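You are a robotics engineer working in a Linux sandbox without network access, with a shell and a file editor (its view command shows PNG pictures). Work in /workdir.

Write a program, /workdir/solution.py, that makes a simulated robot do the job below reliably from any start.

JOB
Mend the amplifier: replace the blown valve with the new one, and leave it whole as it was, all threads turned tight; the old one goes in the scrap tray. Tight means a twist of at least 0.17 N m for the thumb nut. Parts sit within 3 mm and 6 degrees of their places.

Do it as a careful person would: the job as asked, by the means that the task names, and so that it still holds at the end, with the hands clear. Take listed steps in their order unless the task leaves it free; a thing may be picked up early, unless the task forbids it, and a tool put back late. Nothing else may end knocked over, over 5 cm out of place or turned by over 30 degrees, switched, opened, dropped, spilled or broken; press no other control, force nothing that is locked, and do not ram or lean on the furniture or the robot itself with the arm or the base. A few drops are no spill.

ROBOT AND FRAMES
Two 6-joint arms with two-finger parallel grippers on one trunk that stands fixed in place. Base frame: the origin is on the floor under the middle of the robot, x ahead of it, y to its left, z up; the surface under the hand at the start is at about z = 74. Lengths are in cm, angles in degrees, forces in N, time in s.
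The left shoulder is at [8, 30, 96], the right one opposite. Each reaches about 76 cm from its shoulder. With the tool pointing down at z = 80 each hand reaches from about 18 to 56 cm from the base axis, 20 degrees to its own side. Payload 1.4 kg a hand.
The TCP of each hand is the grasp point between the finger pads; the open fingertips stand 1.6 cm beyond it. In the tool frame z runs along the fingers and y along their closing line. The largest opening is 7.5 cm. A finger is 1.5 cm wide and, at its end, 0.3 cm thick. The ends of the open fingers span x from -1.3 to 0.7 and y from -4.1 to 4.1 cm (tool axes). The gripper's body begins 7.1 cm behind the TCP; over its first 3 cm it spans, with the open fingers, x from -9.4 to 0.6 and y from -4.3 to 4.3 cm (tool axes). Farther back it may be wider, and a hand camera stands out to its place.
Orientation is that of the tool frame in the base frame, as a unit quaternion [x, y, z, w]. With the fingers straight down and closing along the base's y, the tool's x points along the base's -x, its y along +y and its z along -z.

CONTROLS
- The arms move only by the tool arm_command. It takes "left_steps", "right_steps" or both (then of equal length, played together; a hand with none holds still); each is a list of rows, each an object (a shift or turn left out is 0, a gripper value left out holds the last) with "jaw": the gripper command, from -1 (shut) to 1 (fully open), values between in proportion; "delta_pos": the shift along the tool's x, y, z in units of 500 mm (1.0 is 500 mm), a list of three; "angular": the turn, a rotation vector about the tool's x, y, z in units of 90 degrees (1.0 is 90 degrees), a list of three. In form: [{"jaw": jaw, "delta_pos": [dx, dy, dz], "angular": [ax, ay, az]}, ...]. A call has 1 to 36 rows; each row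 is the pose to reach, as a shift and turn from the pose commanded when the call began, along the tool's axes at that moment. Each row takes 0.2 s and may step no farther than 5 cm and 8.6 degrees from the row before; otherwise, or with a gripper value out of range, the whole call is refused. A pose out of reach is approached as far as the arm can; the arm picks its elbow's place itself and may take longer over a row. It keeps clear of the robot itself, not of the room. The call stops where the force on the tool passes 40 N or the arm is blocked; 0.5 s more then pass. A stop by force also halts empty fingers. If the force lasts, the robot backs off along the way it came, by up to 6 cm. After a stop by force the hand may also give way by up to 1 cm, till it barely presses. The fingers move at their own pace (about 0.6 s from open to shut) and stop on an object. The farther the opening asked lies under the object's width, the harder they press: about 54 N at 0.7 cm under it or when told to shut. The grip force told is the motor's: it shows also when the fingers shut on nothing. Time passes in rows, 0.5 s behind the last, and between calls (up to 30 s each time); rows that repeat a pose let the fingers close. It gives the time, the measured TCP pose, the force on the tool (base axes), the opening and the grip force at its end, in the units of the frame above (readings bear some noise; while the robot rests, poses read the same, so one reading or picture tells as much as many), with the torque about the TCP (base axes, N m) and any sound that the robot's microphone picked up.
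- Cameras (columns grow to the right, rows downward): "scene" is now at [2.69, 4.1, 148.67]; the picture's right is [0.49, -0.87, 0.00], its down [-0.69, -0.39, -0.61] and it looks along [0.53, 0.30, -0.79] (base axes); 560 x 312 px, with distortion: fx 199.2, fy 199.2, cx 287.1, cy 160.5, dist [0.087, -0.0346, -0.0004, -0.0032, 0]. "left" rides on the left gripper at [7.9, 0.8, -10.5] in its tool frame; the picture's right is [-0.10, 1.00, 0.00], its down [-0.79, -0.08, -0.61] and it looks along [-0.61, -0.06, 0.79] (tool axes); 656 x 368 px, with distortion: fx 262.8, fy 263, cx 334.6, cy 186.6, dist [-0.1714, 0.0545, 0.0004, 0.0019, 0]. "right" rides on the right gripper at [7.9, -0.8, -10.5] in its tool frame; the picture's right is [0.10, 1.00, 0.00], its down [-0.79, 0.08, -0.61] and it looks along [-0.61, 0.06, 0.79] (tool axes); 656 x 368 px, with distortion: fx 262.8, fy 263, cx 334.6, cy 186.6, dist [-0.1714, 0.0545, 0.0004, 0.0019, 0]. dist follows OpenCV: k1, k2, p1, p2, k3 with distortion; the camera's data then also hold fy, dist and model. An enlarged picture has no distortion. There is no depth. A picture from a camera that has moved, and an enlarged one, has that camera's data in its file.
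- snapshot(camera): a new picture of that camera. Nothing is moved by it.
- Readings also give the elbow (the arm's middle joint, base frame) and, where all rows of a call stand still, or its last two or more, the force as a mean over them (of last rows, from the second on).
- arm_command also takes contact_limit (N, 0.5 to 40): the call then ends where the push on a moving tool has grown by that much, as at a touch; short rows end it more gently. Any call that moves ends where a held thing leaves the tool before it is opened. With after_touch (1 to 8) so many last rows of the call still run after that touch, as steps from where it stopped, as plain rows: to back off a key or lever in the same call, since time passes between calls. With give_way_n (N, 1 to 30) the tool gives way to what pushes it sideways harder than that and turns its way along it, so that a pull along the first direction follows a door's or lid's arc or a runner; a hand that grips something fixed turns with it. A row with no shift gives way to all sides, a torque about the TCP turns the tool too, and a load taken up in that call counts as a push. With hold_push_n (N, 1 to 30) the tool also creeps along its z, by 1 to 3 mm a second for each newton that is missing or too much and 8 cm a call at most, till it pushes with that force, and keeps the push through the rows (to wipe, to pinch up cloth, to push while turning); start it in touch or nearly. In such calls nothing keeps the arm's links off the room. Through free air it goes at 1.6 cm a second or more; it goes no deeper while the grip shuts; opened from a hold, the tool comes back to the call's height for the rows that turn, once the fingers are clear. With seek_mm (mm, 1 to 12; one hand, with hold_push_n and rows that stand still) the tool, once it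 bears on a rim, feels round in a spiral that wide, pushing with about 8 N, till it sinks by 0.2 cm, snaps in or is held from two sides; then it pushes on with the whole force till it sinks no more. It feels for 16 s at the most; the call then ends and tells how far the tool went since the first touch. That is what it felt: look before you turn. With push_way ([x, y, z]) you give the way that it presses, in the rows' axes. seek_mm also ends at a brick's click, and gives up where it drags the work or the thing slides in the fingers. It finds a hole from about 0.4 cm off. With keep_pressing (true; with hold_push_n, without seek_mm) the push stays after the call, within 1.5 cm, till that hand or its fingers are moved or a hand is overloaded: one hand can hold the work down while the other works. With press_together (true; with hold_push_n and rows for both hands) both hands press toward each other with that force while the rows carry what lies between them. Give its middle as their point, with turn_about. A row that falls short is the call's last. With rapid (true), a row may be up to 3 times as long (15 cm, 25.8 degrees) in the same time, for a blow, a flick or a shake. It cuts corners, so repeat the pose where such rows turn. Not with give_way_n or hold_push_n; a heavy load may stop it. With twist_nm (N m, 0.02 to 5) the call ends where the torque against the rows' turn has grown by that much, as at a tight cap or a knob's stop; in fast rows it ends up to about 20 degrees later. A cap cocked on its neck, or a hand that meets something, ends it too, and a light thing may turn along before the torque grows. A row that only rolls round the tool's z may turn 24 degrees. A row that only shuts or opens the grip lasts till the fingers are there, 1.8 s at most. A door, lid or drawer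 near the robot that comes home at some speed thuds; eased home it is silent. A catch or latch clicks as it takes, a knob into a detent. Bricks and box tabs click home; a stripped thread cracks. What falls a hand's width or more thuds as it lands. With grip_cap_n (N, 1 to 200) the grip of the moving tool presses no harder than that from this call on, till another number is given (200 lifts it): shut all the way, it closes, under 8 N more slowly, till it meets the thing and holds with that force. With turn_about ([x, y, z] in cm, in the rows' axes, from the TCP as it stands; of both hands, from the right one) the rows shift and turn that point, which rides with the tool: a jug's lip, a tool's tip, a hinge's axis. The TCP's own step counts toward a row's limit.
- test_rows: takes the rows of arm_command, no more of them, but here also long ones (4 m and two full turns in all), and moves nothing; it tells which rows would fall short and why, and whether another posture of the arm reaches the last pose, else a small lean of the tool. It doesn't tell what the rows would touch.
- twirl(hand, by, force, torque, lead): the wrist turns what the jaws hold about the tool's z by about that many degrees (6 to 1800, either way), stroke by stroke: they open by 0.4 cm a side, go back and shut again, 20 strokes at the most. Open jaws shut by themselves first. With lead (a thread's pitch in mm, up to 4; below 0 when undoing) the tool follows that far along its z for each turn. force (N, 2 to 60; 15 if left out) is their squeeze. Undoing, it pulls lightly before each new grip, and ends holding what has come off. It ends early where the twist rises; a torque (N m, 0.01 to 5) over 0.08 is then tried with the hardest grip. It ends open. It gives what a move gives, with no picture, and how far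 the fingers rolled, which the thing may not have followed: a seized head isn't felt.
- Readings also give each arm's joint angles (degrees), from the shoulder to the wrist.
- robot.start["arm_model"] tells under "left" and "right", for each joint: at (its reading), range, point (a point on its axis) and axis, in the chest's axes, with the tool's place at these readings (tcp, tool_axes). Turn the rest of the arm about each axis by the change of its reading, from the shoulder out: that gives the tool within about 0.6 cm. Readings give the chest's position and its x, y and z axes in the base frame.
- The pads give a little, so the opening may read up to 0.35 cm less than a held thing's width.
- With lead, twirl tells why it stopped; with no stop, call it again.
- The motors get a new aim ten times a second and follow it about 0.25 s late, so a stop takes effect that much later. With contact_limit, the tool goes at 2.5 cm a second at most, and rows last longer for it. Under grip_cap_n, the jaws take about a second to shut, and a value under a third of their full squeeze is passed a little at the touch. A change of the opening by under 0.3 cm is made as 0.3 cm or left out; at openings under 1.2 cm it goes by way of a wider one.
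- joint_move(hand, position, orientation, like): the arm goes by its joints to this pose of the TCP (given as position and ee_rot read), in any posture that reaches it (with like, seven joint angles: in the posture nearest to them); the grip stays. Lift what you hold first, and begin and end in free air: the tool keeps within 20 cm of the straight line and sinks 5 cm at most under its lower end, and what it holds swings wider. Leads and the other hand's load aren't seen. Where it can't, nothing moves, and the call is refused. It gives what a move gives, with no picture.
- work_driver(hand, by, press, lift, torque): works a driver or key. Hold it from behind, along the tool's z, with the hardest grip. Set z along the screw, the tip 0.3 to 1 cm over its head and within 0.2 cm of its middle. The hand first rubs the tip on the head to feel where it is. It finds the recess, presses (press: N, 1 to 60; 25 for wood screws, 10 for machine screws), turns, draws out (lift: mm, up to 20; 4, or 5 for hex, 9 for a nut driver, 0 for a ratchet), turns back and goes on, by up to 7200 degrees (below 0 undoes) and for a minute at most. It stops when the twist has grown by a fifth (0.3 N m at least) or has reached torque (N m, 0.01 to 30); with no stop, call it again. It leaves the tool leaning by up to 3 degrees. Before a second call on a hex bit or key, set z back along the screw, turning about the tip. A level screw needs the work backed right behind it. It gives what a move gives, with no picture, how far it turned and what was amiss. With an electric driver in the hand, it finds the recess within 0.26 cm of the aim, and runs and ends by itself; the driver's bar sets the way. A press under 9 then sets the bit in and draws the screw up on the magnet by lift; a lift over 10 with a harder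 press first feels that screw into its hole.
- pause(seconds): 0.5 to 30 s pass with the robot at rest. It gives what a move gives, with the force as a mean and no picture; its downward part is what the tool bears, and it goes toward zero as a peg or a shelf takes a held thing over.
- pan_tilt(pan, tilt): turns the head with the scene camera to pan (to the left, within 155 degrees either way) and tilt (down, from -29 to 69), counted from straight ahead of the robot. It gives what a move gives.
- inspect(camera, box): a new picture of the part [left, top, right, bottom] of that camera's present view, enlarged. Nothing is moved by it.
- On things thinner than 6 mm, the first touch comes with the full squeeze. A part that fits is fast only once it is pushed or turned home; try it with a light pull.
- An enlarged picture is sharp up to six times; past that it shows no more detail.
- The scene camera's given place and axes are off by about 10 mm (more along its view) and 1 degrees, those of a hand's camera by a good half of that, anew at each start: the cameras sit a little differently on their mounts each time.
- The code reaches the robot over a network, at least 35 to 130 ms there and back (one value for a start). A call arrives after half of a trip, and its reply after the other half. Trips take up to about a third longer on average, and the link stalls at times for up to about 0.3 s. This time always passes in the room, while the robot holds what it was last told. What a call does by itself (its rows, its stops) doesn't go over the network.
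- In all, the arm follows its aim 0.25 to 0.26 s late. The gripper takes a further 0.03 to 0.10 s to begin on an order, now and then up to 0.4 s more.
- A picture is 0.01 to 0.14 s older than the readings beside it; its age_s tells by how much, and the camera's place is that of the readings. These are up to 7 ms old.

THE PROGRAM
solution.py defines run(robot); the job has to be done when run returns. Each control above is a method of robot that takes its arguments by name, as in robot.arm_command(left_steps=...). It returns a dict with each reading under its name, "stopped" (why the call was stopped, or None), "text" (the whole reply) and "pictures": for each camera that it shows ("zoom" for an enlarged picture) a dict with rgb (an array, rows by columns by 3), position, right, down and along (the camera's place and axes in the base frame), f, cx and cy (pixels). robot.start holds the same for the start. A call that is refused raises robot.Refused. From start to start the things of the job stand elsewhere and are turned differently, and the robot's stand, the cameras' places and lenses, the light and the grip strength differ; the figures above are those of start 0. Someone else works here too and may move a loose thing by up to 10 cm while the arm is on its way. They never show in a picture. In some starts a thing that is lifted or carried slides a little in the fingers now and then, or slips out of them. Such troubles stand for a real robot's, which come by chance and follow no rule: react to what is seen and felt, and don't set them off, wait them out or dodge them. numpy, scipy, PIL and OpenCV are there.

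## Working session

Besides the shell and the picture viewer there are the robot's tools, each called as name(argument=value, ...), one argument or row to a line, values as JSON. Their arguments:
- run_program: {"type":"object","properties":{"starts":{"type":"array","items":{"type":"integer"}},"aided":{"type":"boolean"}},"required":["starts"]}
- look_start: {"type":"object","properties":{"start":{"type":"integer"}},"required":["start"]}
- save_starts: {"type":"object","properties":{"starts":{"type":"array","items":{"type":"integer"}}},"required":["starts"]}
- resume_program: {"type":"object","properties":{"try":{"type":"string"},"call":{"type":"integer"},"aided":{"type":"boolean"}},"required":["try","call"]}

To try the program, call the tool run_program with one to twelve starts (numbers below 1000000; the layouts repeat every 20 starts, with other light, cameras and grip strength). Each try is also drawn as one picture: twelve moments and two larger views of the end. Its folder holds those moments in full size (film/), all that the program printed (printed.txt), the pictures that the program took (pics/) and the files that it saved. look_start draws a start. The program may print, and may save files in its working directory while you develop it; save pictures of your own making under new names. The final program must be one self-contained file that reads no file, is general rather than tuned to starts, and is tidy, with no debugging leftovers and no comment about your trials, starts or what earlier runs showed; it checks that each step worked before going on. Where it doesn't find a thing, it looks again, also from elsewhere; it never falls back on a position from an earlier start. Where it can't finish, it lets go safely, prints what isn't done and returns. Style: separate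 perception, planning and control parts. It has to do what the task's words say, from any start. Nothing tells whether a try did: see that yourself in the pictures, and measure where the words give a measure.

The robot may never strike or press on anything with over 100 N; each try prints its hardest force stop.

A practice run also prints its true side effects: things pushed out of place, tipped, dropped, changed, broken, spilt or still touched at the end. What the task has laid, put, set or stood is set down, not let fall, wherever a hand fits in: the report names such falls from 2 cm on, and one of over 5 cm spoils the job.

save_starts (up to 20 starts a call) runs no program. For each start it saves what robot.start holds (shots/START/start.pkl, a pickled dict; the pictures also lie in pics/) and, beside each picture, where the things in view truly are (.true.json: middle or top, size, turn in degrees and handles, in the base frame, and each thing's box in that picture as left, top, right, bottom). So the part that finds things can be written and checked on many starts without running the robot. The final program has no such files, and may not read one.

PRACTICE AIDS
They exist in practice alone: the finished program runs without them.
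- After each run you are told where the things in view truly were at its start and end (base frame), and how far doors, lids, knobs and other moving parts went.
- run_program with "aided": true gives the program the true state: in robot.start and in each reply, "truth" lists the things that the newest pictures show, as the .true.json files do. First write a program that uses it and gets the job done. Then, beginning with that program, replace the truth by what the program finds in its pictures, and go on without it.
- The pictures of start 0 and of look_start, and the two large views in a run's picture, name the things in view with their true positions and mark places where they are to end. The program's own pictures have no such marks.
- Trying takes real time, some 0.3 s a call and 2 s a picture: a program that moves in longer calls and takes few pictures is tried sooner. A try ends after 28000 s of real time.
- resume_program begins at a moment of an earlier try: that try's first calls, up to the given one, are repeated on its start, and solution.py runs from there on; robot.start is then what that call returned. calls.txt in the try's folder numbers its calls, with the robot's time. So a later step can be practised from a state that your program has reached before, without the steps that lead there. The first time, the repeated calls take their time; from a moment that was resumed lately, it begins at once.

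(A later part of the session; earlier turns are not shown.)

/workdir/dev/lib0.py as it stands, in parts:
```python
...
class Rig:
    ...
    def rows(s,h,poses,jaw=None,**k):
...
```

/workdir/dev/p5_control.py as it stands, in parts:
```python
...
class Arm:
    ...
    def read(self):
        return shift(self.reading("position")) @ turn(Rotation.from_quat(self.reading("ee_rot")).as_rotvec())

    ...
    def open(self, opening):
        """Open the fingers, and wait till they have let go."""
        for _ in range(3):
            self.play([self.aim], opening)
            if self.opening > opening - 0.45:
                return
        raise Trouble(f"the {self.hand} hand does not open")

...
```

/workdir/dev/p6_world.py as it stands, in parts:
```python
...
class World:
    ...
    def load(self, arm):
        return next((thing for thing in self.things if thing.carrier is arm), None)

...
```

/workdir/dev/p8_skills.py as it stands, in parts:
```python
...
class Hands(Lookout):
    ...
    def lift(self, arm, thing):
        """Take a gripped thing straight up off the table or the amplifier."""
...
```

run_program(
  starts=[100,104,108,110,113,106,102,116],
  aided=true,
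)

```text
start 100: the program ran to its end; ended at 954 s after 630 calls; force stops 0; side effects: va shield on the floor; picture: runs/047_start100/film.png
truly, at the start (base frame, cm): valve amplifier middle [47.5, 13.7, 82.6], turned -83.0 degrees; guard cage middle [43.8, 13.2, 85.7], turned -83.0 degrees; new valve middle [65.1, 4.6, 75.5], turned -152.0 degrees; valve shield middle [43.7, 13.2, 83.8], turned -83.0 degrees; thumb nut middle [43.0, 20.0, 90.6], turned -83.0 degrees; thumb nut middle [44.5, 6.5, 90.6], turned -83.0 degrees; scrap tray top [50.8, -8.6, 74.4], turned -76.0 degrees; transistor middle [49.7, -35.0, 74.7], turned -90.0 degrees; transistor middle [43.7, -41.2, 74.7], turned -90.0 degrees; yellow potentiometer middle [49.7, -41.2, 75.7], turned -90.0 degrees; white jack socket middle [55.7, -34.8, 74.7], turned -90.0 degrees; pedal battery middle [42.7, -48.2, 74.8], turned -90.0 degrees; black jack socket middle [61.7, -35.2, 74.7], turned -90.0 degrees; circuit board middle [54.2, -48.2, 75.6], turned -90.0 degrees; parts rest middle [54.2, -48.2, 74.6], turned -90.0 degrees; scrap tray middle [50.8, -8.6, 75.5], turned 104.0 degrees
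truly, at the end (base frame, cm): valve amplifier middle [47.5, 13.7, 82.6], turned -83.0 degrees; keeper bar middle [38.2, 15.9, 74.4], turned -85.0 degrees; guard cage middle [53.5, 36.3, 80.3], turned -16.0 degrees; new valve middle [65.1, 4.6, 75.5], turned -152.0 degrees; valve shield middle [38.8, 66.6, 2.0], turned 49.0 degrees; thumb nut middle [42.0, 31.3, 74.6], turned -90.0 degrees; thumb nut middle [38.7, -5.0, 74.6], turned -74.0 degrees; blown valve middle [43.7, 13.2, 83.5], turned -83.0 degrees; scrap tray top [50.8, -8.6, 74.4], turned -76.0 degrees; pedal battery middle [42.7, -48.2, 74.8], turned -90.0 degrees; transistor middle [43.7, -41.2, 74.7], turned -90.0 degrees; yellow potentiometer middle [49.7, -41.2, 75.7], turned -90.0 degrees; circuit board middle [54.2, -48.2, 75.6], turned -90.0 degrees; pedal base middle [54.2, -59.0, 75.0], turned -90.0 degrees; parts rest middle [54.2, -48.2, 74.6], turned -90.0 degrees; transistor middle [49.7, -35.0, 74.7], turned -90.0 degrees
While taking off the guard cage: dropped.
While taking off the keeper bar: dropped.
While taking off the valve shield: dropped.
While picking up the valve shield: cannot find the valve shield.
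While picking up the valve shield: cannot find the valve shield.
While picking up the valve shield: cannot find the valve shield.
solution.py:836: RuntimeWarning: invalid value encountered in divide
  scores.append(sum(cv2.matchTemplate(evidence[name].astype(np.float32), mask.astype(np.float32), cv2.TM_CCORR)
While picking up the valve shield: cannot find the valve shield.
While picking up the valve shield: cannot find the valve shield.
While picking up the valve shield: cannot find the valve shield.
undone: ['picking up the valve shield', 'scrapping the blown valve'] time 954.0

start 104: the program ran to its end; ended at 828 s after 636 calls; force stops 0; side effects: none; picture: runs/047_start104/film.png
truly, at the start (base frame, cm): valve amplifier middle [47.0, -12.7, 82.6], turned -173.0 degrees; guard cage middle [46.6, -9.0, 85.7], turned -173.0 degrees; new valve middle [42.4, -36.1, 75.6], turned -168.0 degrees; valve shield middle [46.6, -9.0, 83.8], turned -173.0 degrees; thumb nut middle [53.4, -8.2, 90.6], turned -173.0 degrees; thumb nut middle [39.8, -9.7, 90.6], turned -173.0 degrees; scrap tray top [22.6, -30.8, 74.4], turned 45.0 degrees; valve stand middle [32.9, -40.2, 74.9], turned -135.0 degrees; scrap tray middle [22.6, -30.8, 75.5], turned -135.0 degrees; leaflet middle [67.1, -39.8, 87.3], turned -142.0 degrees; black jack socket middle [15.2, -57.9, 74.7], turned -135.0 degrees; white jack socket middle [11.2, -53.4, 74.7], turned -135.0 degrees; red potentiometer middle [11.0, -62.2, 75.7], turned -135.0 degrees; blue potentiometer middle [6.7, -57.9, 75.7], turned -135.0 degrees
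truly, at the end (base frame, cm): valve amplifier middle [46.9, -12.5, 82.6], turned -172.0 degrees; keeper bar middle [44.1, -14.6, 84.2], turned 132.0 degrees; guard cage middle [37.3, -58.0, 80.3], turned 179.0 degrees; new valve middle [42.4, -36.1, 75.6], turned -168.0 degrees; valve shield middle [46.4, -8.8, 83.8], turned -172.0 degrees; thumb nut middle [52.4, -27.9, 74.6], turned 158.0 degrees; thumb nut middle [27.7, -17.2, 74.6], turned -43.0 degrees; blown valve middle [46.4, -8.8, 83.5], turned -172.0 degrees; scrap tray top [22.6, -30.8, 74.4], turned 45.0 degrees; black jack socket middle [15.2, -57.9, 74.7], turned -135.0 degrees; valve stand middle [32.9, -40.2, 74.9], turned -135.0 degrees; foot switch middle [8.3, -69.4, 76.0], turned -135.0 degrees; scrap tray middle [22.6, -30.8, 75.5], turned -135.0 degrees; leaflet middle [13.1, -89.5, 87.3], turned -135.0 degrees
While finding the parts: cannot find the scrap tray.
While taking off the guard cage: dropped.
While picking up the guard cage: the guard cage sticks.
While picking up the guard cage: the guard cage sticks.
While taking off the keeper bar: the fingers missed the keeper bar.
While picking up the keeper bar: the fingers missed the keeper bar.
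While picking up the keeper bar: the fingers missed the keeper bar.
While picking up the keeper bar: the fingers missed the keeper bar.
While picking up the keeper bar: found no way to get at the keeper bar.
While picking up the keeper bar: found no way to get at the keeper bar.
While picking up the keeper bar: found no way to get at the keeper bar.
undone: ['picking up the keeper bar', 'taking off the valve shield', 'picking up the valve shield', 'scrapping the blown valve'] time 828.3

start 108: the program ran to its end; ended at 1046 s after 730 calls; force stops 0; side effects: va blown broken; va blown was dropped, not set down; picture: runs/047_start108/film.png
truly, at the start (base frame, cm): valve amplifier middle [48.5, 28.4, 82.6], turned -79.0 degrees; guard cage middle [44.8, 27.7, 85.7], turned -79.0 degrees; new valve middle [62.8, 9.4, 75.6], turned -177.0 degrees; valve shield middle [44.8, 27.7, 83.8], turned -79.0 degrees; thumb nut middle [46.0, 21.0, 90.6], turned -79.0 degrees; scrap tray top [47.7, -5.8, 74.4], turned 90.0 degrees; transistor middle [43.7, -36.2, 74.7], turned -90.0 degrees; transistor middle [49.7, -30.0, 74.7], turned -90.0 degrees; yellow potentiometer middle [49.7, -36.2, 75.7], turned -90.0 degrees; pedal battery middle [42.7, -43.2, 74.8], turned -90.0 degrees; white jack socket middle [55.7, -29.8, 74.7], turned -90.0 degrees; blue potentiometer middle [55.7, -36.2, 75.7], turned -90.0 degrees; circuit board middle [54.2, -43.2, 75.6], turned -90.0 degrees; parts rest middle [54.2, -43.2, 74.6], turned -90.0 degrees; black jack socket middle [61.7, -30.2, 74.7], turned -90.0 degrees; red potentiometer middle [61.7, -36.2, 75.7], turned -90.0 degrees
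truly, at the end (base frame, cm): valve amplifier middle [48.5, 28.4, 82.6], turned -79.0 degrees; keeper bar middle [37.7, 35.7, 74.4], turned -87.0 degrees; guard cage middle [36.8, 7.8, 80.3], turned -91.0 degrees; new valve middle [62.8, 9.4, 75.6], turned -177.0 degrees; valve shield middle [54.3, 8.0, 78.4], turned -153.0 degrees; thumb nut middle [39.9, 47.5, 74.6], turned -168.0 degrees; thumb nut middle [45.7, 47.1, 74.6], turned -61.0 degrees; scrap tray top [47.7, -5.8, 74.4], turned 90.0 degrees; pedal battery middle [42.7, -43.2, 74.8], turned -90.0 degrees; transistor middle [43.7, -36.2, 74.7], turned -90.0 degrees; pedal base middle [54.2, -54.0, 75.0], turned -90.0 degrees; pedal cover middle [54.2, -64.8, 75.5], turned -90.0 degrees; yellow potentiometer middle [49.7, -36.2, 75.7], turned -90.0 degrees; circuit board middle [54.2, -43.2, 75.6], turned -90.0 degrees; parts rest middle [54.2, -43.2, 74.6], turned -90.0 degrees
While taking off the guard cage: dropped.
While taking off the keeper bar: dropped.
While taking off the valve shield: dropped.
While scrapping the blown valve: dropped.
While scrapping the blown valve: cannot find the blown valve.
While scrapping the blown valve: cannot find the blown valve.
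While scrapping the blown valve: cannot find the blown valve.
While scrapping the blown valve: cannot find the blown valve.
While scrapping the blown valve: cannot find the blown valve.
undone: ['scrapping the blown valve'] time 1046.5

start 110: the program ran to its end; ended at 808 s after 569 calls; force stops 0; side effects: none; picture: runs/047_start110/film.png
truly, at the start (base frame, cm): valve amplifier middle [47.3, -28.7, 82.6], turned -149.0 degrees; guard cage middle [45.3, -25.4, 85.7], turned -149.0 degrees; valve shield middle [45.3, -25.4, 83.8], turned -149.0 degrees; thumb nut middle [51.1, -21.9, 90.6], turned -149.0 degrees; thumb nut middle [39.5, -29.0, 90.6], turned -149.0 degrees; scrap tray top [26.1, -48.4, 74.4], turned 45.0 degrees; scrap tray middle [26.1, -48.4, 75.5], turned -135.0 degrees; valve stand middle [36.4, -57.9, 74.9], turned -135.0 degrees
truly, at the end (base frame, cm): valve amplifier middle [47.3, -28.7, 82.6], turned -149.0 degrees; keeper bar middle [39.2, -32.1, 79.8], turned -164.0 degrees; guard cage middle [36.7, -72.3, 80.3], turned 148.0 degrees; new valve middle [56.4, -40.9, 75.5], turned -44.0 degrees; valve shield middle [45.3, -25.4, 83.9], turned -154.0 degrees; thumb nut middle [40.3, -48.1, 74.6], turned -76.0 degrees; thumb nut middle [48.8, -53.3, 74.6], turned 4.0 degrees; scrap tray top [26.1, -48.4, 74.4], turned 45.0 degrees; scrap tray middle [26.1, -48.4, 75.5], turned -135.0 degrees; valve stand middle [36.4, -57.9, 74.9], turned -135.0 degrees; transistor middle [10.4, -67.0, 74.7], turned -135.0 degrees; white jack socket middle [14.7, -71.1, 74.7], turned -135.0 degrees; black jack socket middle [18.8, -75.6, 74.7], turned -135.0 degrees; yellow potentiometer middle [6.0, -71.3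, 75.7], turned -135.0 degrees; blue potentiometer middle [10.3, -75.6, 75.7], turned -135.0 degrees; transistor middle [1.8, -67.1, 74.7], turned -135.0 degrees
While taking off the thumb nut: the right arm was stopped (stopped in row 2 (right hand): the held thing left the tool; the commanded pose is now the measured one).
While taking off the guard cage: the right arm was stopped (stopped in row 2 (right hand): the held thing left the tool; the commanded pose is now the measured one).
While picking up the guard cage: dropped.
While picking up the guard cage: the guard cage is not where it was.
While taking off the keeper bar: dropped.
While picking up the keeper bar: found no way to get at the keeper bar.
While picking up the keeper bar: found no way to get at the keeper bar.
While picking up the keeper bar: found no way to get at the keeper bar.
While picking up the keeper bar: found no way to get at the keeper bar.
While picking up the keeper bar: found no way to get at the keeper bar.
While picking up the keeper bar: found no way to get at the keeper bar.
undone: ['picking up the keeper bar', 'taking off the valve shield', 'picking up the valve shield', 'scrapping the blown valve'] time 808.2

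start 113: the program ran to its end; ended at 459 s after 308 calls; force stops 0; side effects: none; picture: runs/047_start113/film.png
truly, at the start (base frame, cm): valve amplifier middle [46.6, 26.5, 82.6], turned -71.0 degrees; guard cage middle [43.0, 25.2, 85.7], turned -71.0 degrees; new valve middle [44.4, 5.4, 75.5], turned -139.0 degrees; valve shield middle [43.0, 25.2, 83.8], turned -71.0 degrees; thumb nut middle [40.8, 31.7, 90.6], turned -71.0 degrees; thumb nut middle [45.2, 18.8, 90.6], turned -71.0 degrees; scrap tray top [42.7, -5.8, 74.4], turned 90.0 degrees; transistor middle [44.7, -30.0, 74.7], turned -90.0 degrees; transistor middle [38.7, -36.2, 74.7], turned -90.0 degrees; yellow potentiometer middle [44.7, -36.2, 75.7], turned -90.0 degrees; white jack socket middle [50.7, -29.8, 74.7], turned -90.0 degrees; blue potentiometer middle [50.7, -36.2, 75.7], turned -90.0 degrees; pedal battery middle [37.7, -43.2, 74.8], turned -90.0 degrees; circuit board middle [49.2, -43.2, 75.6], turned -90.0 degrees; parts rest middle [49.2, -43.2, 74.6], turned -90.0 degrees; black jack socket middle [56.7, -30.2, 74.7], turned -90.0 degrees
truly, at the end (base frame, cm): valve amplifier middle [46.6, 26.5, 82.6], turned -71.0 degrees; keeper bar middle [43.0, 25.2, 88.8], turned -72.0 degrees; guard cage middle [44.8, 36.4, 88.0], turned -20.0 degrees; new valve middle [44.4, 5.4, 75.5], turned -139.0 degrees; valve shield middle [43.0, 25.2, 83.8], turned -71.0 degrees; thumb nut middle [34.9, 13.5, 74.6], turned -97.0 degrees; thumb nut middle [33.0, 19.6, 74.6], turned 135.0 degrees; scrap tray top [42.7, -5.8, 74.4], turned 90.0 degrees; pedal battery middle [37.7, -43.2, 74.8], turned -90.0 degrees; pedal base middle [49.2, -54.0, 75.0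], turned -90.0 degrees; pedal cover middle [49.2, -64.8, 75.5], turned -90.0 degrees; circuit board middle [49.2, -43.2, 75.6], turned -90.0 degrees; yellow potentiometer middle [44.7, -36.2, 75.7], turned -90.0 degrees; parts rest middle [49.2, -43.2, 74.6], turned -90.0 degrees; blue potentiometer middle [50.7, -36.2, 75.7], turned -90.0 degrees
While taking off the guard cage: dropped.
While picking up the guard cage: found no way to get at the guard cage.
While picking up the guard cage: found no way to get at the guard cage.
While picking up the guard cage: found no way to get at the guard cage.
While picking up the guard cage: found no way to get at the guard cage.
While picking up the guard cage: found no way to get at the guard cage.
While picking up the guard cage: found no way to get at the guard cage.
undone: ['picking up the guard cage', 'taking off the keeper bar', 'picking up the keeper bar', 'taking off the valve shield', 'picking up the valve shield', 'scrapping the blown valve'] time 458.6

start 106: the program ran to its end; ended at 910 s after 458 calls; force stops 0; side effects: va cage is still touched; picture: runs/047_start106/film.png
truly, at the start (base frame, cm): valve amplifier middle [46.1, 17.4, 82.6], turned -100.0 degrees; guard cage middle [42.4, 18.0, 85.7], turned -100.0 degrees; new valve middle [50.1, -14.4, 75.5], turned 80.0 degrees; valve shield middle [42.4, 18.0, 83.8], turned -100.0 degrees; thumb nut middle [43.5, 24.7, 90.6], turned -100.0 degrees; thumb nut middle [41.2, 11.3, 90.6], turned -100.0 degrees; scrap tray top [43.1, -5.1, 74.4], turned 7.0 degrees; transistor middle [44.7, -40.0, 74.7], turned -90.0 degrees; white jack socket middle [50.7, -39.8, 74.7], turned -90.0 degrees; transistor middle [38.7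, -46.2, 74.7], turned -90.0 degrees; yellow potentiometer middle [44.7, -46.2, 75.7], turned -90.0 degrees; blue potentiometer middle [50.7, -46.2, 75.7], turned -90.0 degrees; valve stand middle [56.9, -15.2, 74.9], turned -90.0 degrees; pedal battery middle [37.7, -53.2, 74.8], turned -90.0 degrees; red potentiometer middle [56.7, -46.2, 75.7], turned -90.0 degrees; circuit board middle [49.2, -53.2, 75.6], turned -90.0 degrees
truly, at the end (base frame, cm): valve amplifier middle [46.1, 17.4, 82.6], turned -100.0 degrees; keeper bar middle [42.4, 18.0, 88.8], turned -100.0 degrees; guard cage middle [24.9, 43.8, 78.5], turned -178.0 degrees; new valve middle [50.1, -14.4, 75.5], turned 80.0 degrees; valve shield middle [42.4, 18.0, 83.8], turned -100.0 degrees; thumb nut middle [32.5, 2.9, 74.6], turned -155.0 degrees; thumb nut middle [31.5, 9.7, 74.6], turned 172.0 degrees; scrap tray top [43.1, -5.1, 74.4], turned 7.0 degrees; pedal battery middle [37.7, -53.2, 74.8], turned -90.0 degrees; transistor middle [38.7, -46.2, 74.7], turned -90.0 degrees; yellow potentiometer middle [44.7, -46.2, 75.7], turned -90.0 degrees; circuit board middle [49.2, -53.2, 75.6], turned -90.0 degrees; transistor middle [44.7, -40.0, 74.7], turned -90.0 degrees; parts rest middle [49.2, -53.2, 74.6], turned -90.0 degrees; pedal base middle [49.2, -64.0, 75.0], turned -90.0 degrees; blue potentiometer middle [50.7, -46.2, 75.7], turned -90.0 degrees
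While taking off the guard cage: dropped.
While picking up the guard cage: cannot find the guard cage.
While picking up the guard cage: cannot find the guard cage.
While picking up the guard cage: cannot find the guard cage.
While picking up the guard cage: cannot find the guard cage.
While picking up the guard cage: cannot find the guard cage.
While picking up the guard cage: cannot find the guard cage.
undone: ['picking up the guard cage', 'taking off the keeper bar', 'picking up the keeper bar', 'taking off the valve shield', 'picking up the valve shield', 'scrapping the blown valve'] time 909.9

start 102: the program ran to its end; ended at 969 s after 523 calls; force stops 0; side effects: va cage on the floor; picture: runs/047_start102/film.png
truly, at the start (base frame, cm): valve amplifier middle [50.6, 18.9, 82.6], turned -100.0 degrees; guard cage middle [46.8, 19.6, 85.7], turned -100.0 degrees; new valve middle [63.1, -8.2, 75.5], turned -149.0 degrees; valve shield middle [46.8, 19.6, 83.8], turned -100.0 degrees; thumb nut middle [48.0, 26.3, 90.6], turned -100.0 degrees; thumb nut middle [45.6, 12.9, 90.6], turned -100.0 degrees; scrap tray top [42.7, -10.8, 74.4], turned 90.0 degrees; transistor middle [44.7, -35.0, 74.7], turned -90.0 degrees; transistor middle [38.7, -41.2, 74.7], turned -90.0 degrees; white jack socket middle [50.7, -34.8, 74.7], turned -90.0 degrees; yellow potentiometer middle [44.7, -41.2, 75.7], turned -90.0 degrees; blue potentiometer middle [50.7, -41.2, 75.7], turned -90.0 degrees; black jack socket middle [56.7, -35.2, 74.7], turned -90.0 degrees; pedal battery middle [37.7, -48.2, 74.8], turned -90.0 degrees; scrap tray middle [42.7, -10.8, 75.5], turned -90.0 degrees; circuit board middle [49.2, -48.2, 75.6], turned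 -90.0 degrees
truly, at the end (base frame, cm): valve amplifier middle [50.6, 18.9, 82.6], turned -100.0 degrees; keeper bar middle [46.8, 19.6, 88.6], turned -100.0 degrees; guard cage middle [36.8, 17.1, 2.8], turned -111.0 degrees; new valve middle [63.1, -8.2, 75.5], turned -149.0 degrees; valve shield middle [46.8, 19.6, 83.8], turned -100.0 degrees; thumb nut middle [43.1, 37.8, 74.6], turned -83.0 degrees; thumb nut middle [38.7, 1.9, 74.6], turned -95.0 degrees; scrap tray top [42.7, -10.8, 74.4], turned 90.0 degrees; pedal battery middle [37.7, -48.2, 74.8], turned -90.0 degrees; yellow potentiometer middle [44.7, -41.2, 75.7], turned -90.0 degrees; circuit board middle [49.2, -48.2, 75.6], turned -90.0 degrees; pedal base middle [49.2, -59.0, 75.0], turned -90.0 degrees; parts rest middle [49.2, -48.2, 74.6], turned -90.0 degrees; pedal cover middle [49.2, -69.8, 75.5], turned -90.0 degrees; blue potentiometer middle [50.7, -41.2, 75.7], turned -90.0 degrees; white jack socket middle [50.7, -34.8, 74.7], turned -90.0 degrees
While taking off the guard cage: dropped.
While picking up the guard cage: cannot find the guard cage.
While picking up the guard cage: cannot find the guard cage.
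While picking up the guard cage: cannot find the guard cage.
While picking up the guard cage: cannot find the guard cage.
While picking up the guard cage: cannot find the guard cage.
While picking up the guard cage: cannot find the guard cage.
undone: ['picking up the guard cage', 'taking off the keeper bar', 'picking up the keeper bar', 'taking off the valve shield', 'picking up the valve shield', 'scrapping the blown valve'] time 968.6

start 116: the program ran to its end; ended at 1058 s after 459 calls; force stops 0; side effects: va cage on the floor; picture: runs/047_start116/film.png
truly, at the start (base frame, cm): valve amplifier middle [46.9, 31.2, 82.6], turned -71.0 degrees; keeper bar middle [43.3, 30.0, 88.6], turned -71.0 degrees; guard cage middle [43.3, 30.0, 85.7], turned -71.0 degrees; new valve middle [56.3, 12.0, 75.5], turned 111.0 degrees; valve shield middle [43.3, 30.0, 83.8], turned -71.0 degrees; thumb nut middle [41.1, 36.4, 90.6], turned -71.0 degrees; thumb nut middle [45.4, 23.5, 90.6], turned -71.0 degrees; scrap tray top [41.9, 2.0, 74.4], turned -30.0 degrees; transistor middle [44.7, -30.0, 74.7], turned -90.0 degrees; transistor middle [38.7, -36.2, 74.7], turned -90.0 degrees; yellow potentiometer middle [44.7, -36.2, 75.7], turned -90.0 degrees; white jack socket middle [50.7, -29.8, 74.7], turned -90.0 degrees; blue potentiometer middle [50.7, -36.2, 75.7], turned -90.0 degrees; pedal battery middle [37.7, -43.2, 74.8], turned -90.0 degrees; circuit board middle [49.2, -43.2, 75.6], turned -90.0 degrees; parts rest middle [49.2, -43.2, 74.6], turned -90.0 degrees
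truly, at the end (base frame, cm): valve amplifier middle [46.9, 31.2, 82.6], turned -71.0 degrees; keeper bar middle [43.3, 30.0, 88.6], turned -71.0 degrees; guard cage middle [15.2, 27.8, 2.8], turned -53.0 degrees; new valve middle [56.3, 12.0, 75.5], turned 111.0 degrees; valve shield middle [43.3, 30.0, 83.8], turned -71.0 degrees; thumb nut middle [34.7, 46.7, 74.6], turned -60.0 degrees; thumb nut middle [34.6, -7.3, 74.6], turned -139.0 degrees; scrap tray top [41.9, 2.0, 74.4], turned -30.0 degrees; pedal battery middle [37.7, -43.2, 74.8], turned -90.0 degrees; transistor middle [38.7, -36.2, 74.7], turned -90.0 degrees; pedal base middle [49.2, -54.0, 75.0], turned -90.0 degrees; pedal cover middle [49.2, -64.8, 75.5], turned -90.0 degrees; circuit board middle [49.2, -43.2, 75.6], turned -90.0 degrees; yellow potentiometer middle [44.7, -36.2, 75.7], turned -90.0 degrees; parts rest middle [49.2, -43.2, 74.6], turned -90.0 degrees; blue potentiometer middle [50.7, -36.2, 75.7], turned -90.0 degrees
While taking off the guard cage: dropped.
While picking up the guard cage: cannot find the guard cage.
While picking up the guard cage: cannot find the guard cage.
While picking up the guard cage: cannot find the guard cage.
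While picking up the guard cage: cannot find the guard cage.
While picking up the guard cage: cannot find the guard cage.
While picking up the guard cage: cannot find the guard cage.
undone: ['picking up the guard cage', 'taking off the keeper bar', 'picking up the keeper bar', 'taking off the valve shield', 'picking up the valve shield', 'scrapping the blown valve'] time 1057.8
```

```bash
cd /workdir/runs; ls -d 0[2-4]* | wc -l; grep -l "left the tool" 0*/trace.txt | while read f; do d=$(dirname $f); grep -n -B4 "stopped:.*left the tool" $f | grep -v "^--" | awk -v d=$d '{ $1=""; l[NR%5]=$0 } /left the tool/ { s=""; for(i=1;i<=4;i++) s=s" |"substr(l[(NR+i)%5],1,38); print d, s }'; done | sed 's/  */ /g' | cut -c1-190 | tail -50
```

```text
157
020_start2 | 122 319.1 comes_off() -> False | 123 324.7 stroke (325,545,30) w 2.33 | 124 330.0 stroke (325,435.00,30) w 2. | 126 332.6 comes_off() -> False
020_start2 | 144 357.8 close 30 width 2.38 grip 29 | 144 357.8 -> True thumb nut at [44.91 | 145 359.9 stroke (435.00,545,200) w 2 | 146 0.0 observe_amplifier(view146) ->
020_start2 | 165 386.6 close 30 width 2.33 grip 29 | 165 386.6 -> True thumb nut at [44.92 | 166 388.8 stroke (435.00,545,200) w 2 | 167 0.0 observe_amplifier(view167) ->
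020_start7 | 57 129.6 stroke (325,530,30) w 2.30 t | 58 135.7 stroke (325,530,30) w 2.40 t | 59 0.0 observe_amplifier(view59) -> f | 60 142.2 stroke (325,530,30) w 2.40 t
020_start7 | 80 169.3 close 30 width 2.37 grip 29. | 80 169.3 -> True thumb nut at [48.96 | 81 171.6 stroke (427.50,530,200) w 2. | 82 0.0 observe_amplifier(view82) -> f
020_start7 | 99 196.6 close 30 width 2.37 grip 28. | 99 196.6 -> True thumb nut at [48.95 | 100 198.8 stroke (427.50,530,200) w 2 | 101 0.0 observe_amplifier(view101) ->
023_start10 | 694 1067.2 twist(35) -> 0.04 | 698 1074.9 stroke (40,15) off [ 0. 0. | 701 1079.4 close 35 width 2.35 grip 2 | 702 1081.1 twist(35) -> 0.01
023_start10 | 722 1108.2 stroke (40,15) off [ 0.02 | 725 1112.9 close 35 width 2.35 grip 3 | 726 1114.1 twist(35) -> -0.02 | 730 1117.9 observe_amplifier(view730)
023_start10 | 779 1193.0 twist(35) -> 0.08 | 782 1199.7 stroke (40,15) off [-0.03 | 785 1203.9 close 35 width 2.35 grip 2 | 786 1205.6 twist(35) -> 0.09
023_start10 | 829 1268.6 twist(35) -> 0.01 | 832 1275.3 stroke (40,15) off [ 0.08 | 835 1279.8 close 35 width 2.35 grip 3 | 836 1281.1 twist(35) -> 0.05
023_start3 | 152 261.4 comes_off() -> True | 152 261.4 transfer(thumb nut, .) -> l | 152 261.4 bring(thumb nut, .) | 152 261.4 transfer(thumb nut, .) -> l
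023_start6 | 150 271.8 comes_off() -> True | 150 271.8 transfer(thumb nut, .) -> l | 150 271.8 bring(thumb nut, .) | 150 271.8 transfer(thumb nut, .) -> l
026_start40 | 73 120.7 stroke (535,30) off [-0.01 0 | 76 127.5 stroke (535,30) off [ 0.1 -0 | 79 134.7 stroke (535,30) off [ 0.01 0 | 83 142.2 stroke (535,30) off [ 0.02 -
033_start52 | 571 861.2 -> thumb nut at [43.72 34.6 | 571 861.2 transfer(thumb nut, .) -> l | 571 861.2 strokes(thumb nut, l2) -> ( | 571 861.2 mate(left, thumb nut, @[42.
033_start52 | 599 892.7 seems_moved(left, thumb nut | 603 897.8 close 30 width 2.38 grip 26 | 603 897.8 -> True thumb nut at [47. 7 | 603 897.8 lift(left, thumb nut)
033_start52 | 603 897.8 close 30 width 2.38 grip 26 | 603 897.8 -> True thumb nut at [47. 7 | 603 897.8 lift(left, thumb nut) | 606 901.8 !! stopped: stopped in row 
033_start52 | 606 901.8 !! stopped: stopped in row | 606 901.8 !! TROUBLE the left arm was | 606 901.8 recover(thumb nut) | 606 901.8 back_off()
033_start52 | 633 928.4 seems_moved(left, thumb nut | 636 932.5 close 30 width 2.40 grip 26 | 636 932.5 -> True thumb nut at [46.93 | 636 932.5 lift(left, thumb nut)
033_start52 | 662 960.9 seems_moved(left, thumb nut | 665 965.0 close 30 width 2.40 grip 26 | 665 965.0 -> True thumb nut at [46.94 | 665 965.0 lift(left, thumb nut)
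033_start52 | 665 965.0 close 30 width 2.40 grip 26 | 665 965.0 -> True thumb nut at [46.94 | 665 965.0 lift(left, thumb nut) | 668 969.3 !! stopped: stopped in row 
033_start52 | 668 969.3 !! stopped: stopped in row | 668 969.3 !! TROUBLE the left arm was | 668 969.3 recover(thumb nut) | 668 969.3 back_off()
035_start83 | 289 445.5 transfer(new valve, .) -> r | 289 445.5 hand_over(new valve, r30, l | 290 445.5 fit_gripped(view290, new va | 290 445.5 sight_load(right, new valve
035_start85 | 171 284.4 observe_amplifier(view171) | 172 284.4 fit_gripped(view172, guard | 172 284.4 bias [ 0.03 -0. -0.01 -0.01 | 172 284.4 lift(left, guard cage)
035_start99 | 167 279.3 observe_amplifier(view167) | 168 282.7 stroke (475,30) off [ 0.02 | 170 286.0 comes_off() -> False | 173 291.7 stroke (475,30) off [-0.01 
035_start99 | 307 477.6 seems_moved(right, new valv | 311 482.9 close 25 width 2.81 grip 20 | 311 482.9 -> True new valve at [ 73.0 | 311 482.9 lift(right, new valve)
036_start104 | 340 502.4 learn scene fit 0.97/179 su | 340 502.4 observe_amplifier(view340) | 340 502.4 find_near(scene, amplifier, | 340 502.4 find_in(view338, amplifier)
036_start116 | 137 243.4 stroke (530,30) off [-0.04 | 141 251.1 stroke (530,30) off [-0.1 0 | 145 259.0 stroke (530,30) off [-0.24 | 148 265.9 stroke (530,30) off [-0.03 
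038_start121 | 470 722.8 seems_moved(left, guard cag | 473 727.0 close 200 width 4.77 grip 5 | 473 727.0 -> True guard cage at [51.5 | 473 727.0 lift(left, guard cage)
038_start122 | 223 346.9 observe_amplifier(view223) | 224 346.9 fit_gripped(view224, valve | 224 346.9 bias [-0.01 -0.01 0.01 -0.0 | 224 346.9 lift(left, valve shield)
038_start122 | 224 346.9 fit_gripped(view224, valve | 224 346.9 bias [-0.01 -0.01 0.01 -0.0 | 224 346.9 lift(left, valve shield) | 229 353.4 !! stopped: stopped in row 
038_start122 | 229 353.4 !! TROUBLE the left arm was | 229 353.4 raise_clear valve shield 13 | 229 353.4 recover(valve shield) | 229 353.4 back_off()
038_start122 | 529 747.1 -> thumb nut at [36.68 2.24 | 529 747.1 transfer(thumb nut, .) -> l | 529 747.1 strokes(thumb nut, l0) -> ( | 529 747.1 mate(left, thumb nut, @[44.
040_start136 | 557 887.5 seems_moved(left, thumb nut | 562 893.2 close 30 width 2.32 grip 27 | 562 893.2 -> True thumb nut at [34.09 | 562 893.2 lift(left, thumb nut)
041_start145 | 180 301.9 travel(left, @[31.4 27.3 91 | 181 301.9 fit_gripped(view181, guard | 181 301.9 sight_load(left, guard cage | 181 301.9 set_down(left, guard cage, 
045_start185 | 322 496.0 sight(new valve, left) -> n | 327 499.7 fit_resting(view327, new va | 327 499.7 seems_moved(left, new valve | 330 503.7 close 25 width 2.81 grip 24
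046_start204 | 180 251.3 comes_off() -> True | 180 251.3 transfer(thumb nut, .) -> r | 180 251.3 bring(thumb nut, .) | 180 251.3 transfer(thumb nut, .) -> r
047_start110 | 179 278.9 stroke (260,30) off [-0.1 0 | 182 285.7 stroke (260,30) off [-0.07 | 185 292.8 stroke (260,30) off [ 0.04 | 188 299.6 stroke (260,30) off [ 0.03 
047_start110 | 280 437.2 observe_amplifier(view280) | 282 439.0 fit_gripped(view282, guard | 282 439.0 bias [-0.03 -0.02 -0.01 -0. | 282 439.0 lift(right, guard cage)
```

```bash
cd /workdir/runs; for r in 104 106 110 113; do echo "=== $r"; grep -E "DROP|LIES|find_fallen|TROUBLE|rescue\(|raise_clear|close |RESULT.*False" 047_start$r/trace.txt | sed -n '/DROP/,$p' | sed 's/  */ /g' | cut -c1-175 | head -24; done
```

```text
=== 104
 346 493.8 == DROP guard cage at [46.54 -8.31 95.8 ] err [0.54 1.09 0. ] tilt 2.2/3
 349 498.6 == LIES [{'name': 'guard cage', 'centre': [45.9, -9.1, 87.3], 'size': [17.0, 5.6, 12.6], 'yaw': -173.0, 'tilt': 4, 'foot_top_z': [80.8, 93.8]}]
 349 498.6 !! TROUBLE dropped
 349 498.6 raise_clear guard cage 13.5 lags [1.31 1.75 1.46 1.28]
 366 511.3 rescue(guard cage)
 366 511.3 rescue(guard cage) -> (right cost 0 open 2.8 pinch [-0. 0. 11.9] tilt 51,@[ 38.8 -57.5 74.3]) 
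 381 529.8 close 200 width 1.36 grip 60.5
 389 542.6 !! TROUBLE the guard cage sticks
 389 542.6 raise_clear guard cage 12.0 lags [ 1.17 1.25 1.26 3.17 0.03 -0.02 0.48]
 404 554.4 rescue(guard cage)
 404 554.4 rescue(guard cage) -> (right cost 0 open 2.8 pinch [-0. 0. 11.9] tilt 51,@[ 38.8 -57.5 74.3]) 
 418 572.6 close 200 width 1.36 grip 59.8
 426 585.6 !! TROUBLE the guard cage sticks
 426 585.6 raise_clear guard cage 12.0 lags [ 1.28 1.2 1.33 3.02 0.03 -0.02 0.49]
 441 597.1 rescue(guard cage)
 441 597.1 rescue(guard cage) -> (right cost 0 open 2.8 pinch [ 0. -0. 11.9] tilt 51,@[ 38.8 -57.5 74.3]) 
 459 623.8 rescue(guard cage)
 459 623.8 rescue(guard cage) -> (right cost 0 open 2.8 pinch [ 0. 0. 11.9] tilt 49,@[ 38.8 -57.5 74.3]) 
 462 627.0 rescue(guard cage)
 462 627.0 rescue(guard cage) -> (right cost 0 open 2.8 pinch [-0. -0. 11.9] tilt 50,@[ 38.8 -57.5 74.3]) 
 473 639.0 close 200 width 1.36 grip 60.0
 478 645.0 raise_clear guard cage 11.5 lags [1.28 1.13 1.02 2.4 ]
 497 677.4 close 35 width 0.00 grip 0.0
 497 677.4 !! TROUBLE the fingers missed the keeper bar
=== 106
 206 339.7 == DROP guard cage at [41.32 24.25 97.76] err [ 1.12 -0.45 -0.04] tilt 4.2/5
 209 344.5 == LIES [{'name': 'guard cage', 'centre': [24.9, 43.8, 78.6], 'size': [17.0, 5.6, 12.6], 'yaw': -175.0, 'tilt': 135, 'foot_top_z': [70.9, 86.4]}]
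 209 344.5 !! TROUBLE dropped
 245 384.5 find_fallen(guard cage) -> guard cage at [41.64 24.15 98.29] err [ 16.74 -19.65 19.69] tilt 2.9/135 cpu 20.1
 251 423.0 !! TROUBLE cannot find the guard cage
 285 477.1 find_fallen(guard cage) -> guard cage at [41.64 24.15 98.29] err [ 16.74 -19.65 19.69] tilt 2.9/135 cpu 18.7
 291 514.3 !! TROUBLE cannot find the guard cage
 325 568.0 find_fallen(guard cage) -> guard cage at [41.64 24.15 98.29] err [ 16.74 -19.65 19.69] tilt 2.9/135 cpu 19.0
 331 605.6 !! TROUBLE cannot find the guard cage
 365 659.9 find_fallen(guard cage) -> guard cage at [41.64 24.15 98.29] err [ 16.74 -19.65 19.69] tilt 2.9/135 cpu 21.3
 371 700.6 !! TROUBLE cannot find the guard cage
 405 755.2 find_fallen(guard cage) -> guard cage at [41.64 24.15 98.29] err [ 16.74 -19.65 19.69] tilt 2.9/135 cpu 22.1
 411 794.6 !! TROUBLE cannot find the guard cage
 445 846.5 find_fallen(guard cage) -> guard cage at [41.64 24.15 98.29] err [ 16.74 -19.65 19.69] tilt 2.9/135 cpu 18.6
 451 884.2 !! TROUBLE cannot find the guard cage
 458 909.9 == RESULT picking up the guard cage False
=== 110
 319 475.0 == DROP guard cage at [ 44.23 -25.15 87.04] err [ 0.03 0.05 -0.26] tilt 10.1/10
 322 479.8 == LIES [{'name': 'guard cage', 'centre': [44.3, -25.3, 87.1], 'size': [17.0, 5.6, 12.6], 'yaw': -147.0, 'tilt': 11, 'foot_top_z': [80.4, 93.9]}]
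 322 479.8 !! TROUBLE dropped
 322 479.8 raise_clear guard cage 12.0 lags []
 363 521.7 find_fallen(guard cage) -> guard cage at [ 44.55 -26.46 87.11] err [-0.35 -0.06 -0.09] tilt 13.4/10 cpu 36.6
 367 557.5 rescue(guard cage)
 367 557.5 rescue(guard cage) -> (right cost 1 open 2.8 pinch [ 0. -0. 11.9] tilt 56,@[59.3 -8.5 75. ]) 
 382 583.2 !! TROUBLE the guard cage is not where it was
 421 624.5 find_fallen(guard cage) -> guard cage at [ 44.59 -26.47 87.38] err [-0.31 -0.07 0.18] tilt 11.7/10 cpu 38.1
 425 660.1 rescue(guard cage)
 425 660.1 rescue(guard cage) -> (right cost 4 open 2.8 pinch [ 0. 0. 11.9] tilt 30,@[ 37.9 -73.3 75. ]) 
 436 673.3 close 200 width 1.37 grip 53.1
 440 678.5 raise_clear guard cage 11.0 lags [0.52 0.59 0.4 0.39]
 459 706.8 close 35 width 1.67 grip 31.1
 465 712.7 raise_clear keeper bar 5.0 lags [0.41 0.6 ]
 466 714.8 == DROP keeper bar at [ 41.09 -32.2 95.28] err [-0.31 -0.3 -0.12] tilt 1.8/2
 469 720.2 == LIES [{'name': 'keeper bar', 'centre': [39.2, -32.1, 79.8], 'size': [15.2, 1.8, 0.8], 'yaw': -164.0, 'tilt': 0, 'foot_top_z': [79.4, 80.2]}]
 469 720.2 !! TROUBLE dropped
 509 753.6 find_fallen(keeper bar) -> keeper bar at [ 39.06 -32.1 79.65] err [-0.14 -0. -0.15] tilt 1.7/0 cpu 9.8
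 513 766.8 rescue(keeper bar)
 513 766.8 rescue(keeper bar) -> None 
 513 766.8 !! TROUBLE found no way to get at the keeper bar
 523 773.5 rescue(keeper bar)
 523 773.5 rescue(keeper bar) -> None 
=== 113
 209 337.7 == DROP guard cage at [45.05 31. 99.38] err [ 1.35 -0.1 -0.02] tilt 3.7/4
 212 343.1 == LIES [{'name': 'guard cage', 'centre': [44.8, 36.4, 88.0], 'size': [17.0, 5.6, 12.6], 'yaw': -20.0, 'tilt': 76, 'foot_top_z': [82.3, 93.8]}]
 212 343.1 !! TROUBLE dropped
 248 384.2 find_fallen(guard cage) -> guard cage at [43.8 35.99 85.57] err [-1. -0.41 -2.43] tilt 115.8/76 cpu 54.0
 252 419.1 rescue(guard cage)
 252 419.1 rescue(guard cage) -> None 
 252 419.1 !! TROUBLE found no way to get at the guard cage
 262 425.6 rescue(guard cage)
 262 425.6 rescue(guard cage) -> None 
 262 425.6 !! TROUBLE found no way to get at the guard cage
 272 432.1 rescue(guard cage)
 272 432.1 rescue(guard cage) -> None 
 272 432.1 !! TROUBLE found no way to get at the guard cage
 282 438.6 rescue(guard cage)
 282 438.6 rescue(guard cage) -> None 
 282 438.6 !! TROUBLE found no way to get at the guard cage
 292 445.0 rescue(guard cage)
 292 445.0 rescue(guard cage) -> None 
 292 445.0 !! TROUBLE found no way to get at the guard cage
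 302 451.4 rescue(guard cage)
 302 451.4 rescue(guard cage) -> None 
 302 451.4 !! TROUBLE found no way to get at the guard cage
 308 458.6 == RESULT picking up the guard cage False
```

```bash
cd /workdir/dev; cat > st10.py <<'E'
import pickle,glob,sys,re,numpy as np
np.set_printoptions(precision=2,suppress=True,linewidth=200)
for f in sorted(glob.glob('/workdir/runs/04[0-7]*/log.pkl')):
    d=f.rsplit('/',1)[0]; tr=open(d+'/trace.txt').read().split('\n')
    a=[l for l in tr if 'lift(' in l and 'guard cage' in l]; b=[l for l in tr if 'raise_clear guard cage' in l]
    if not a or not b: continue
    n0,n1=int(a[0].split()[0]),int(b[0].split()[0])
    L=pickle.load(open(f,'rb'))[0]; rows=[]
    for n,k,r in L[n0-1:n1]:
        T={t['name']:t for t in r.get('truth') or [] if 'centre' in t}
        if 'guard cage' in T and 'valve amplifier' in T:
            y=np.radians(T['valve amplifier']['yaw']); R=np.array([[np.cos(y),np.sin(y),0],[-np.sin(y),np.cos(y),0],[0,0,1]])
            rows.append((R@np.array(T['guard cage']['centre']),T['guard cage']['tilt'],T.get('keeper bar',{}).get('centre',[0,0,np.nan])[2]))
    if len(rows)<4: continue
    c0=rows[0][0]; j=int(np.argmin([abs(r[0][2]-c0[2]-8) for r in rows]))
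    print(d[-12:],'at8',rows[j][0]-c0,'tilt',rows[j][1],'barmax %.1f'%np.nanmax([r[2] for r in rows]+[0]),b[0].split('lags')[1])
E
OMP_NUM_THREADS=1 python3 st10.py | awk '{print}' | cut -c1-120
```

```text
040_start130 at8 [ 0.6  -0.36  7.5 ] tilt 2 barmax 88.6  [0.92 1.14 0.94 0.66 0.62]
040_start131 at8 [-0.46 -0.49  7.3 ] tilt 2 barmax 0.0  [0.92 1.14 1.06 0.74 0.7 ]
040_start132 at8 [-0.27 -0.43  7.5 ] tilt 2 barmax 0.0  [0.84 1.07 0.95 0.61 0.58]
040_start133 at8 [-0.26 -0.44  7.6 ] tilt 2 barmax 0.0  [0.86 0.81 0.76 0.6  0.67]
040_start134 at8 [-0.06 -0.44  7.5 ] tilt 2 barmax 0.0  [0.89 1.1  0.88 0.8  0.72]
040_start135 at8 [ 0.24 -0.48  7.4 ] tilt 2 barmax 88.6  [1.11 1.27 0.99 1.03 0.84]
040_start136 at8 [-0.16 -0.47  7.5 ] tilt 2 barmax 88.6  [0.75 0.9  0.87 0.69 0.63]
040_start137 at8 [-0.53 -0.35  7.2 ] tilt 2 barmax 0.0  [0.95 0.98 1.12 1.14 0.6 ]
040_start138 at8 [-0.47 -0.35  7.2 ] tilt 2 barmax 0.0  [0.87 1.15 1.08 0.9  0.76]
040_start139 at8 [-0.33 -0.37  7.4 ] tilt 2 barmax 0.0  [0.97 1.13 1.04 0.65 0.69]
040_start141 at8 [-0.41 -0.35  7.3 ] tilt 2 barmax 0.0  [1.06 1.14 1.04 0.81 0.67]
040_start149 at8 [-0.45 -0.49  7.2 ] tilt 2 barmax 0.0  [1.15 1.14 1.13 0.77 0.75]
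041_start140 at8 [-0.35 -0.36  7.5 ] tilt 2 barmax 0.0  [0.91 0.91 0.96 0.68 0.56]
041_start142 at8 [-0.23 -0.45  7.3 ] tilt 1 barmax 0.0  [0.87 1.   1.01 0.66 0.61]
041_start144 at8 [0.64 0.32 7.  ] tilt 2 barmax 0.0  [1.29 1.6  1.37 1.32 0.89]
041_start145 at8 [-0.17 -0.41  7.6 ] tilt 1 barmax 0.0  [0.97 0.99 0.77 0.66 0.56]
041_start146 at8 [-0.11 -0.53  7.9 ] tilt 1 barmax 0.0  [0.88 0.9  0.54 0.81 0.67]
041_start147 at8 [-0.27 -0.47  7.  ] tilt 2 barmax 0.0  [1.27 1.32 1.38 1.08 0.78]
041_start148 at8 [-0.17 -0.37  7.6 ] tilt 2 barmax 0.0  [0.84 0.99 0.77 0.78 0.7 ]
041_start156 at8 [-0.16 -0.47  7.4 ] tilt 2 barmax 88.6  [0.82 0.88 0.95 0.59 0.56]
041_start161 at8 [-0.49 -0.31  7.3 ] tilt 2 barmax 0.0  [1.03 1.02 1.06 0.7  0.57]
041_start164 at8 [0.63 0.22 7.  ] tilt 2 barmax 88.6  [1.23 1.43 1.43 1.25 0.9 ]
041_start169 at8 [-0.52 -0.37  7.3 ] tilt 2 barmax 0.0  [0.92 0.97 1.02 0.72 0.61]
042_start143 at8 [-0.45 -0.49  7.4 ] tilt 2 barmax 0.0  [0.81 1.01 0.95 0.74 0.62]
042_start145 at8 [-0.16 -0.51  7.5 ] tilt 1 barmax 0.0  [0.93 1.   0.9  0.54 0.62]
042_start170 at8 [ 0.6  -0.36  7.2 ] tilt 2 barmax 88.6  [0.95 1.2  1.21 0.77 0.75]
042_start171 at8 [-0.43 -0.39  7.3 ] tilt 2 barmax 0.0  [0.95 1.21 1.11 0.7  0.63]
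042_start172 at8 [-0.37 -0.4   7.6 ] tilt 2 barmax 0.0  [0.75 0.99 0.82 0.54 0.44]
042_start173 at8 [-0.29 -0.53  7.7 ] tilt 2 barmax 0.0  [0.85 0.84 0.67 0.43 0.46]
042_start174 at8 [-0.06 -0.44  7.6 ] tilt 1 barmax 0.0  [1.27 1.12 0.77 0.78 0.78]
042_start175 at8 [ 0.37 -0.33  7.2 ] tilt 2 barmax 88.6  [1.1  1.06 1.29 1.23 0.81]
042_start176 at8 [-0.16 -0.47  7.8 ] tilt 1 barmax 88.6  [0.79 0.82 0.64 0.36 0.41]
042_start177 at8 [-0.51 -0.49  7.2 ] tilt 2 barmax 0.0  [0.92 1.08 1.11 0.64 0.69]
042_start178 at8 [-0.47 -0.35  7.2 ] tilt 2 barmax 0.0  [1.21 1.15 1.17 0.93 0.64]
042_start179 at8 [-0.34 -0.47  7.2 ] tilt 2 barmax 0.0  [0.83 1.23 1.19 0.69 0.61]
045_start180 at8 [-0.26 -0.47  7.3 ] tilt 1 barmax 0.0  [1.01 1.04 1.05 0.53 0.69]
045_start181 at8 [-0.54 -0.4   7.4 ] tilt 2 barmax 0.0  [0.89 0.98 0.99 0.64 0.48]
045_start182 at8 [-0.13 -0.43  7.5 ] tilt 1 barmax 0.0  [0.81 0.9  0.81 0.6  0.67]
045_start183 at8 [-0.52 -0.37  7.2 ] tilt 2 barmax 0.0  [0.85 1.09 1.16 0.74 0.72]
045_start184 at8 [0.74 0.31 7.1 ] tilt 2 barmax 88.6  [1.26 1.43 1.29 1.02 0.98]
045_start185 at8 [-0.27 -0.42  7.3 ] tilt 1 barmax 0.0  [1.01 1.03 0.96 0.64 0.65]
045_start186 at8 [-0.03 -0.41  7.4 ] tilt 2 barmax 0.0  [0.95 0.9  0.96 0.62 0.7 ]
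045_start187 at8 [-0.37 -0.45  7.  ] tilt 2 barmax 0.0  [1.23 1.27 1.36 0.71 0.84]
045_start188 at8 [-0.17 -0.37  7.7 ] tilt 2 barmax 0.0  [0.91 0.99 0.73 0.71 0.63]
045_start189 at8 [-0.45 -0.49  7.3 ] tilt 2 barmax 0.0  [1.14 1.06 1.09 0.82 0.61]
045_start192 at8 [-0.59 -0.42  7.2 ] tilt 2 barmax 0.0  [0.82 1.15 1.14 0.63 0.69]
045_start194 at8 [-0.09 -0.35  7.3 ] tilt 2 barmax 0.0  [0.81 1.1  1.02 0.68 0.74]
046_start195 at8 [ 0.37 -0.33  7.3 ] tilt 2 barmax 88.6  [1.11 1.18 1.15 0.81 0.58]
046_start196 at8 [-0.26 -0.44  7.4 ] tilt 2 barmax 88.6  [0.74 0.91 0.96 0.89 0.59]
046_start197 at8 [-0.59 -0.43  7.4 ] tilt 2 barmax 0.0  [0.88 0.97 0.98 0.66 0.53]
046_start198 at8 [-0.6  -0.41  7.2 ] tilt 2 barmax 0.0  [1.05 1.11 1.08 0.73 0.65]
046_start199 at8 [-0.23 -0.38  7.2 ] tilt 2 barmax 0.0  [0.86 1.28 1.2  0.78 0.69]
046_start200 at8 [-0.25 -0.37  7.3 ] tilt 2 barmax 0.0  [0.88 1.06 1.03 0.63 0.61]
046_start204 at8 [0.55 0.34 7.2 ] tilt 2 barmax 0.0  [1.18 1.36 1.22 1.05 0.94]
046_start210 at8 [ 0.65 -0.27  7.3 ] tilt 2 barmax 88.6  [0.92 1.13 1.08 0.64 0.62]
046_start211 at8 [-0.53 -0.36  7.2 ] tilt 2 barmax 0.0  [1.04 1.15 1.25 0.92 0.79]
046_start212 at8 [-0.4  -0.49  7.5 ] tilt 2 barmax 0.0  [0.93 1.07 0.93 0.56 0.76]
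046_start213 at8 [-0.26 -0.44  7.4 ] tilt 2 barmax 0.0  [0.98 1.   0.99 0.65 0.65]
046_start214 at8 [-0.09 -0.35  7.7 ] tilt 1 barmax 0.0  [0.93 1.17 0.7  0.82 0.71]
047_start100 at8 [-0.01 -0.1   0.3 ] tilt 0 barmax 0.0  []
047_start102 at8 [-0.01 -0.51  7.3 ] tilt 2 barmax 0.0  [1.08 1.08 1.1  0.88 0.85]
047_start104 at8 [0.63 0.22 6.9 ] tilt 3 barmax 88.8  [1.31 1.75 1.46 1.28]
047_start106 at8 [-0.23 -0.45  7.7 ] tilt 1 barmax 0.0  [0.79 0.8  0.66 0.6  0.58]
047_start108 at8 [-0.04 -0.2   1.1 ] tilt 1 barmax 0.0  []
047_start110 at8 [ 0.69 -0.41  7.4 ] tilt 2 barmax 88.8  [0.88 1.09 1.01 0.52]
047_start113 at8 [-0.26 -0.44  7.7 ] tilt 1 barmax 0.0  [0.85 0.87 0.69 0.55 0.64]
047_start116 at8 [-0.26 -0.44  7.6 ] tilt 1 barmax 88.6  [0.8  0.74 0.8  0.58 0.45]
```

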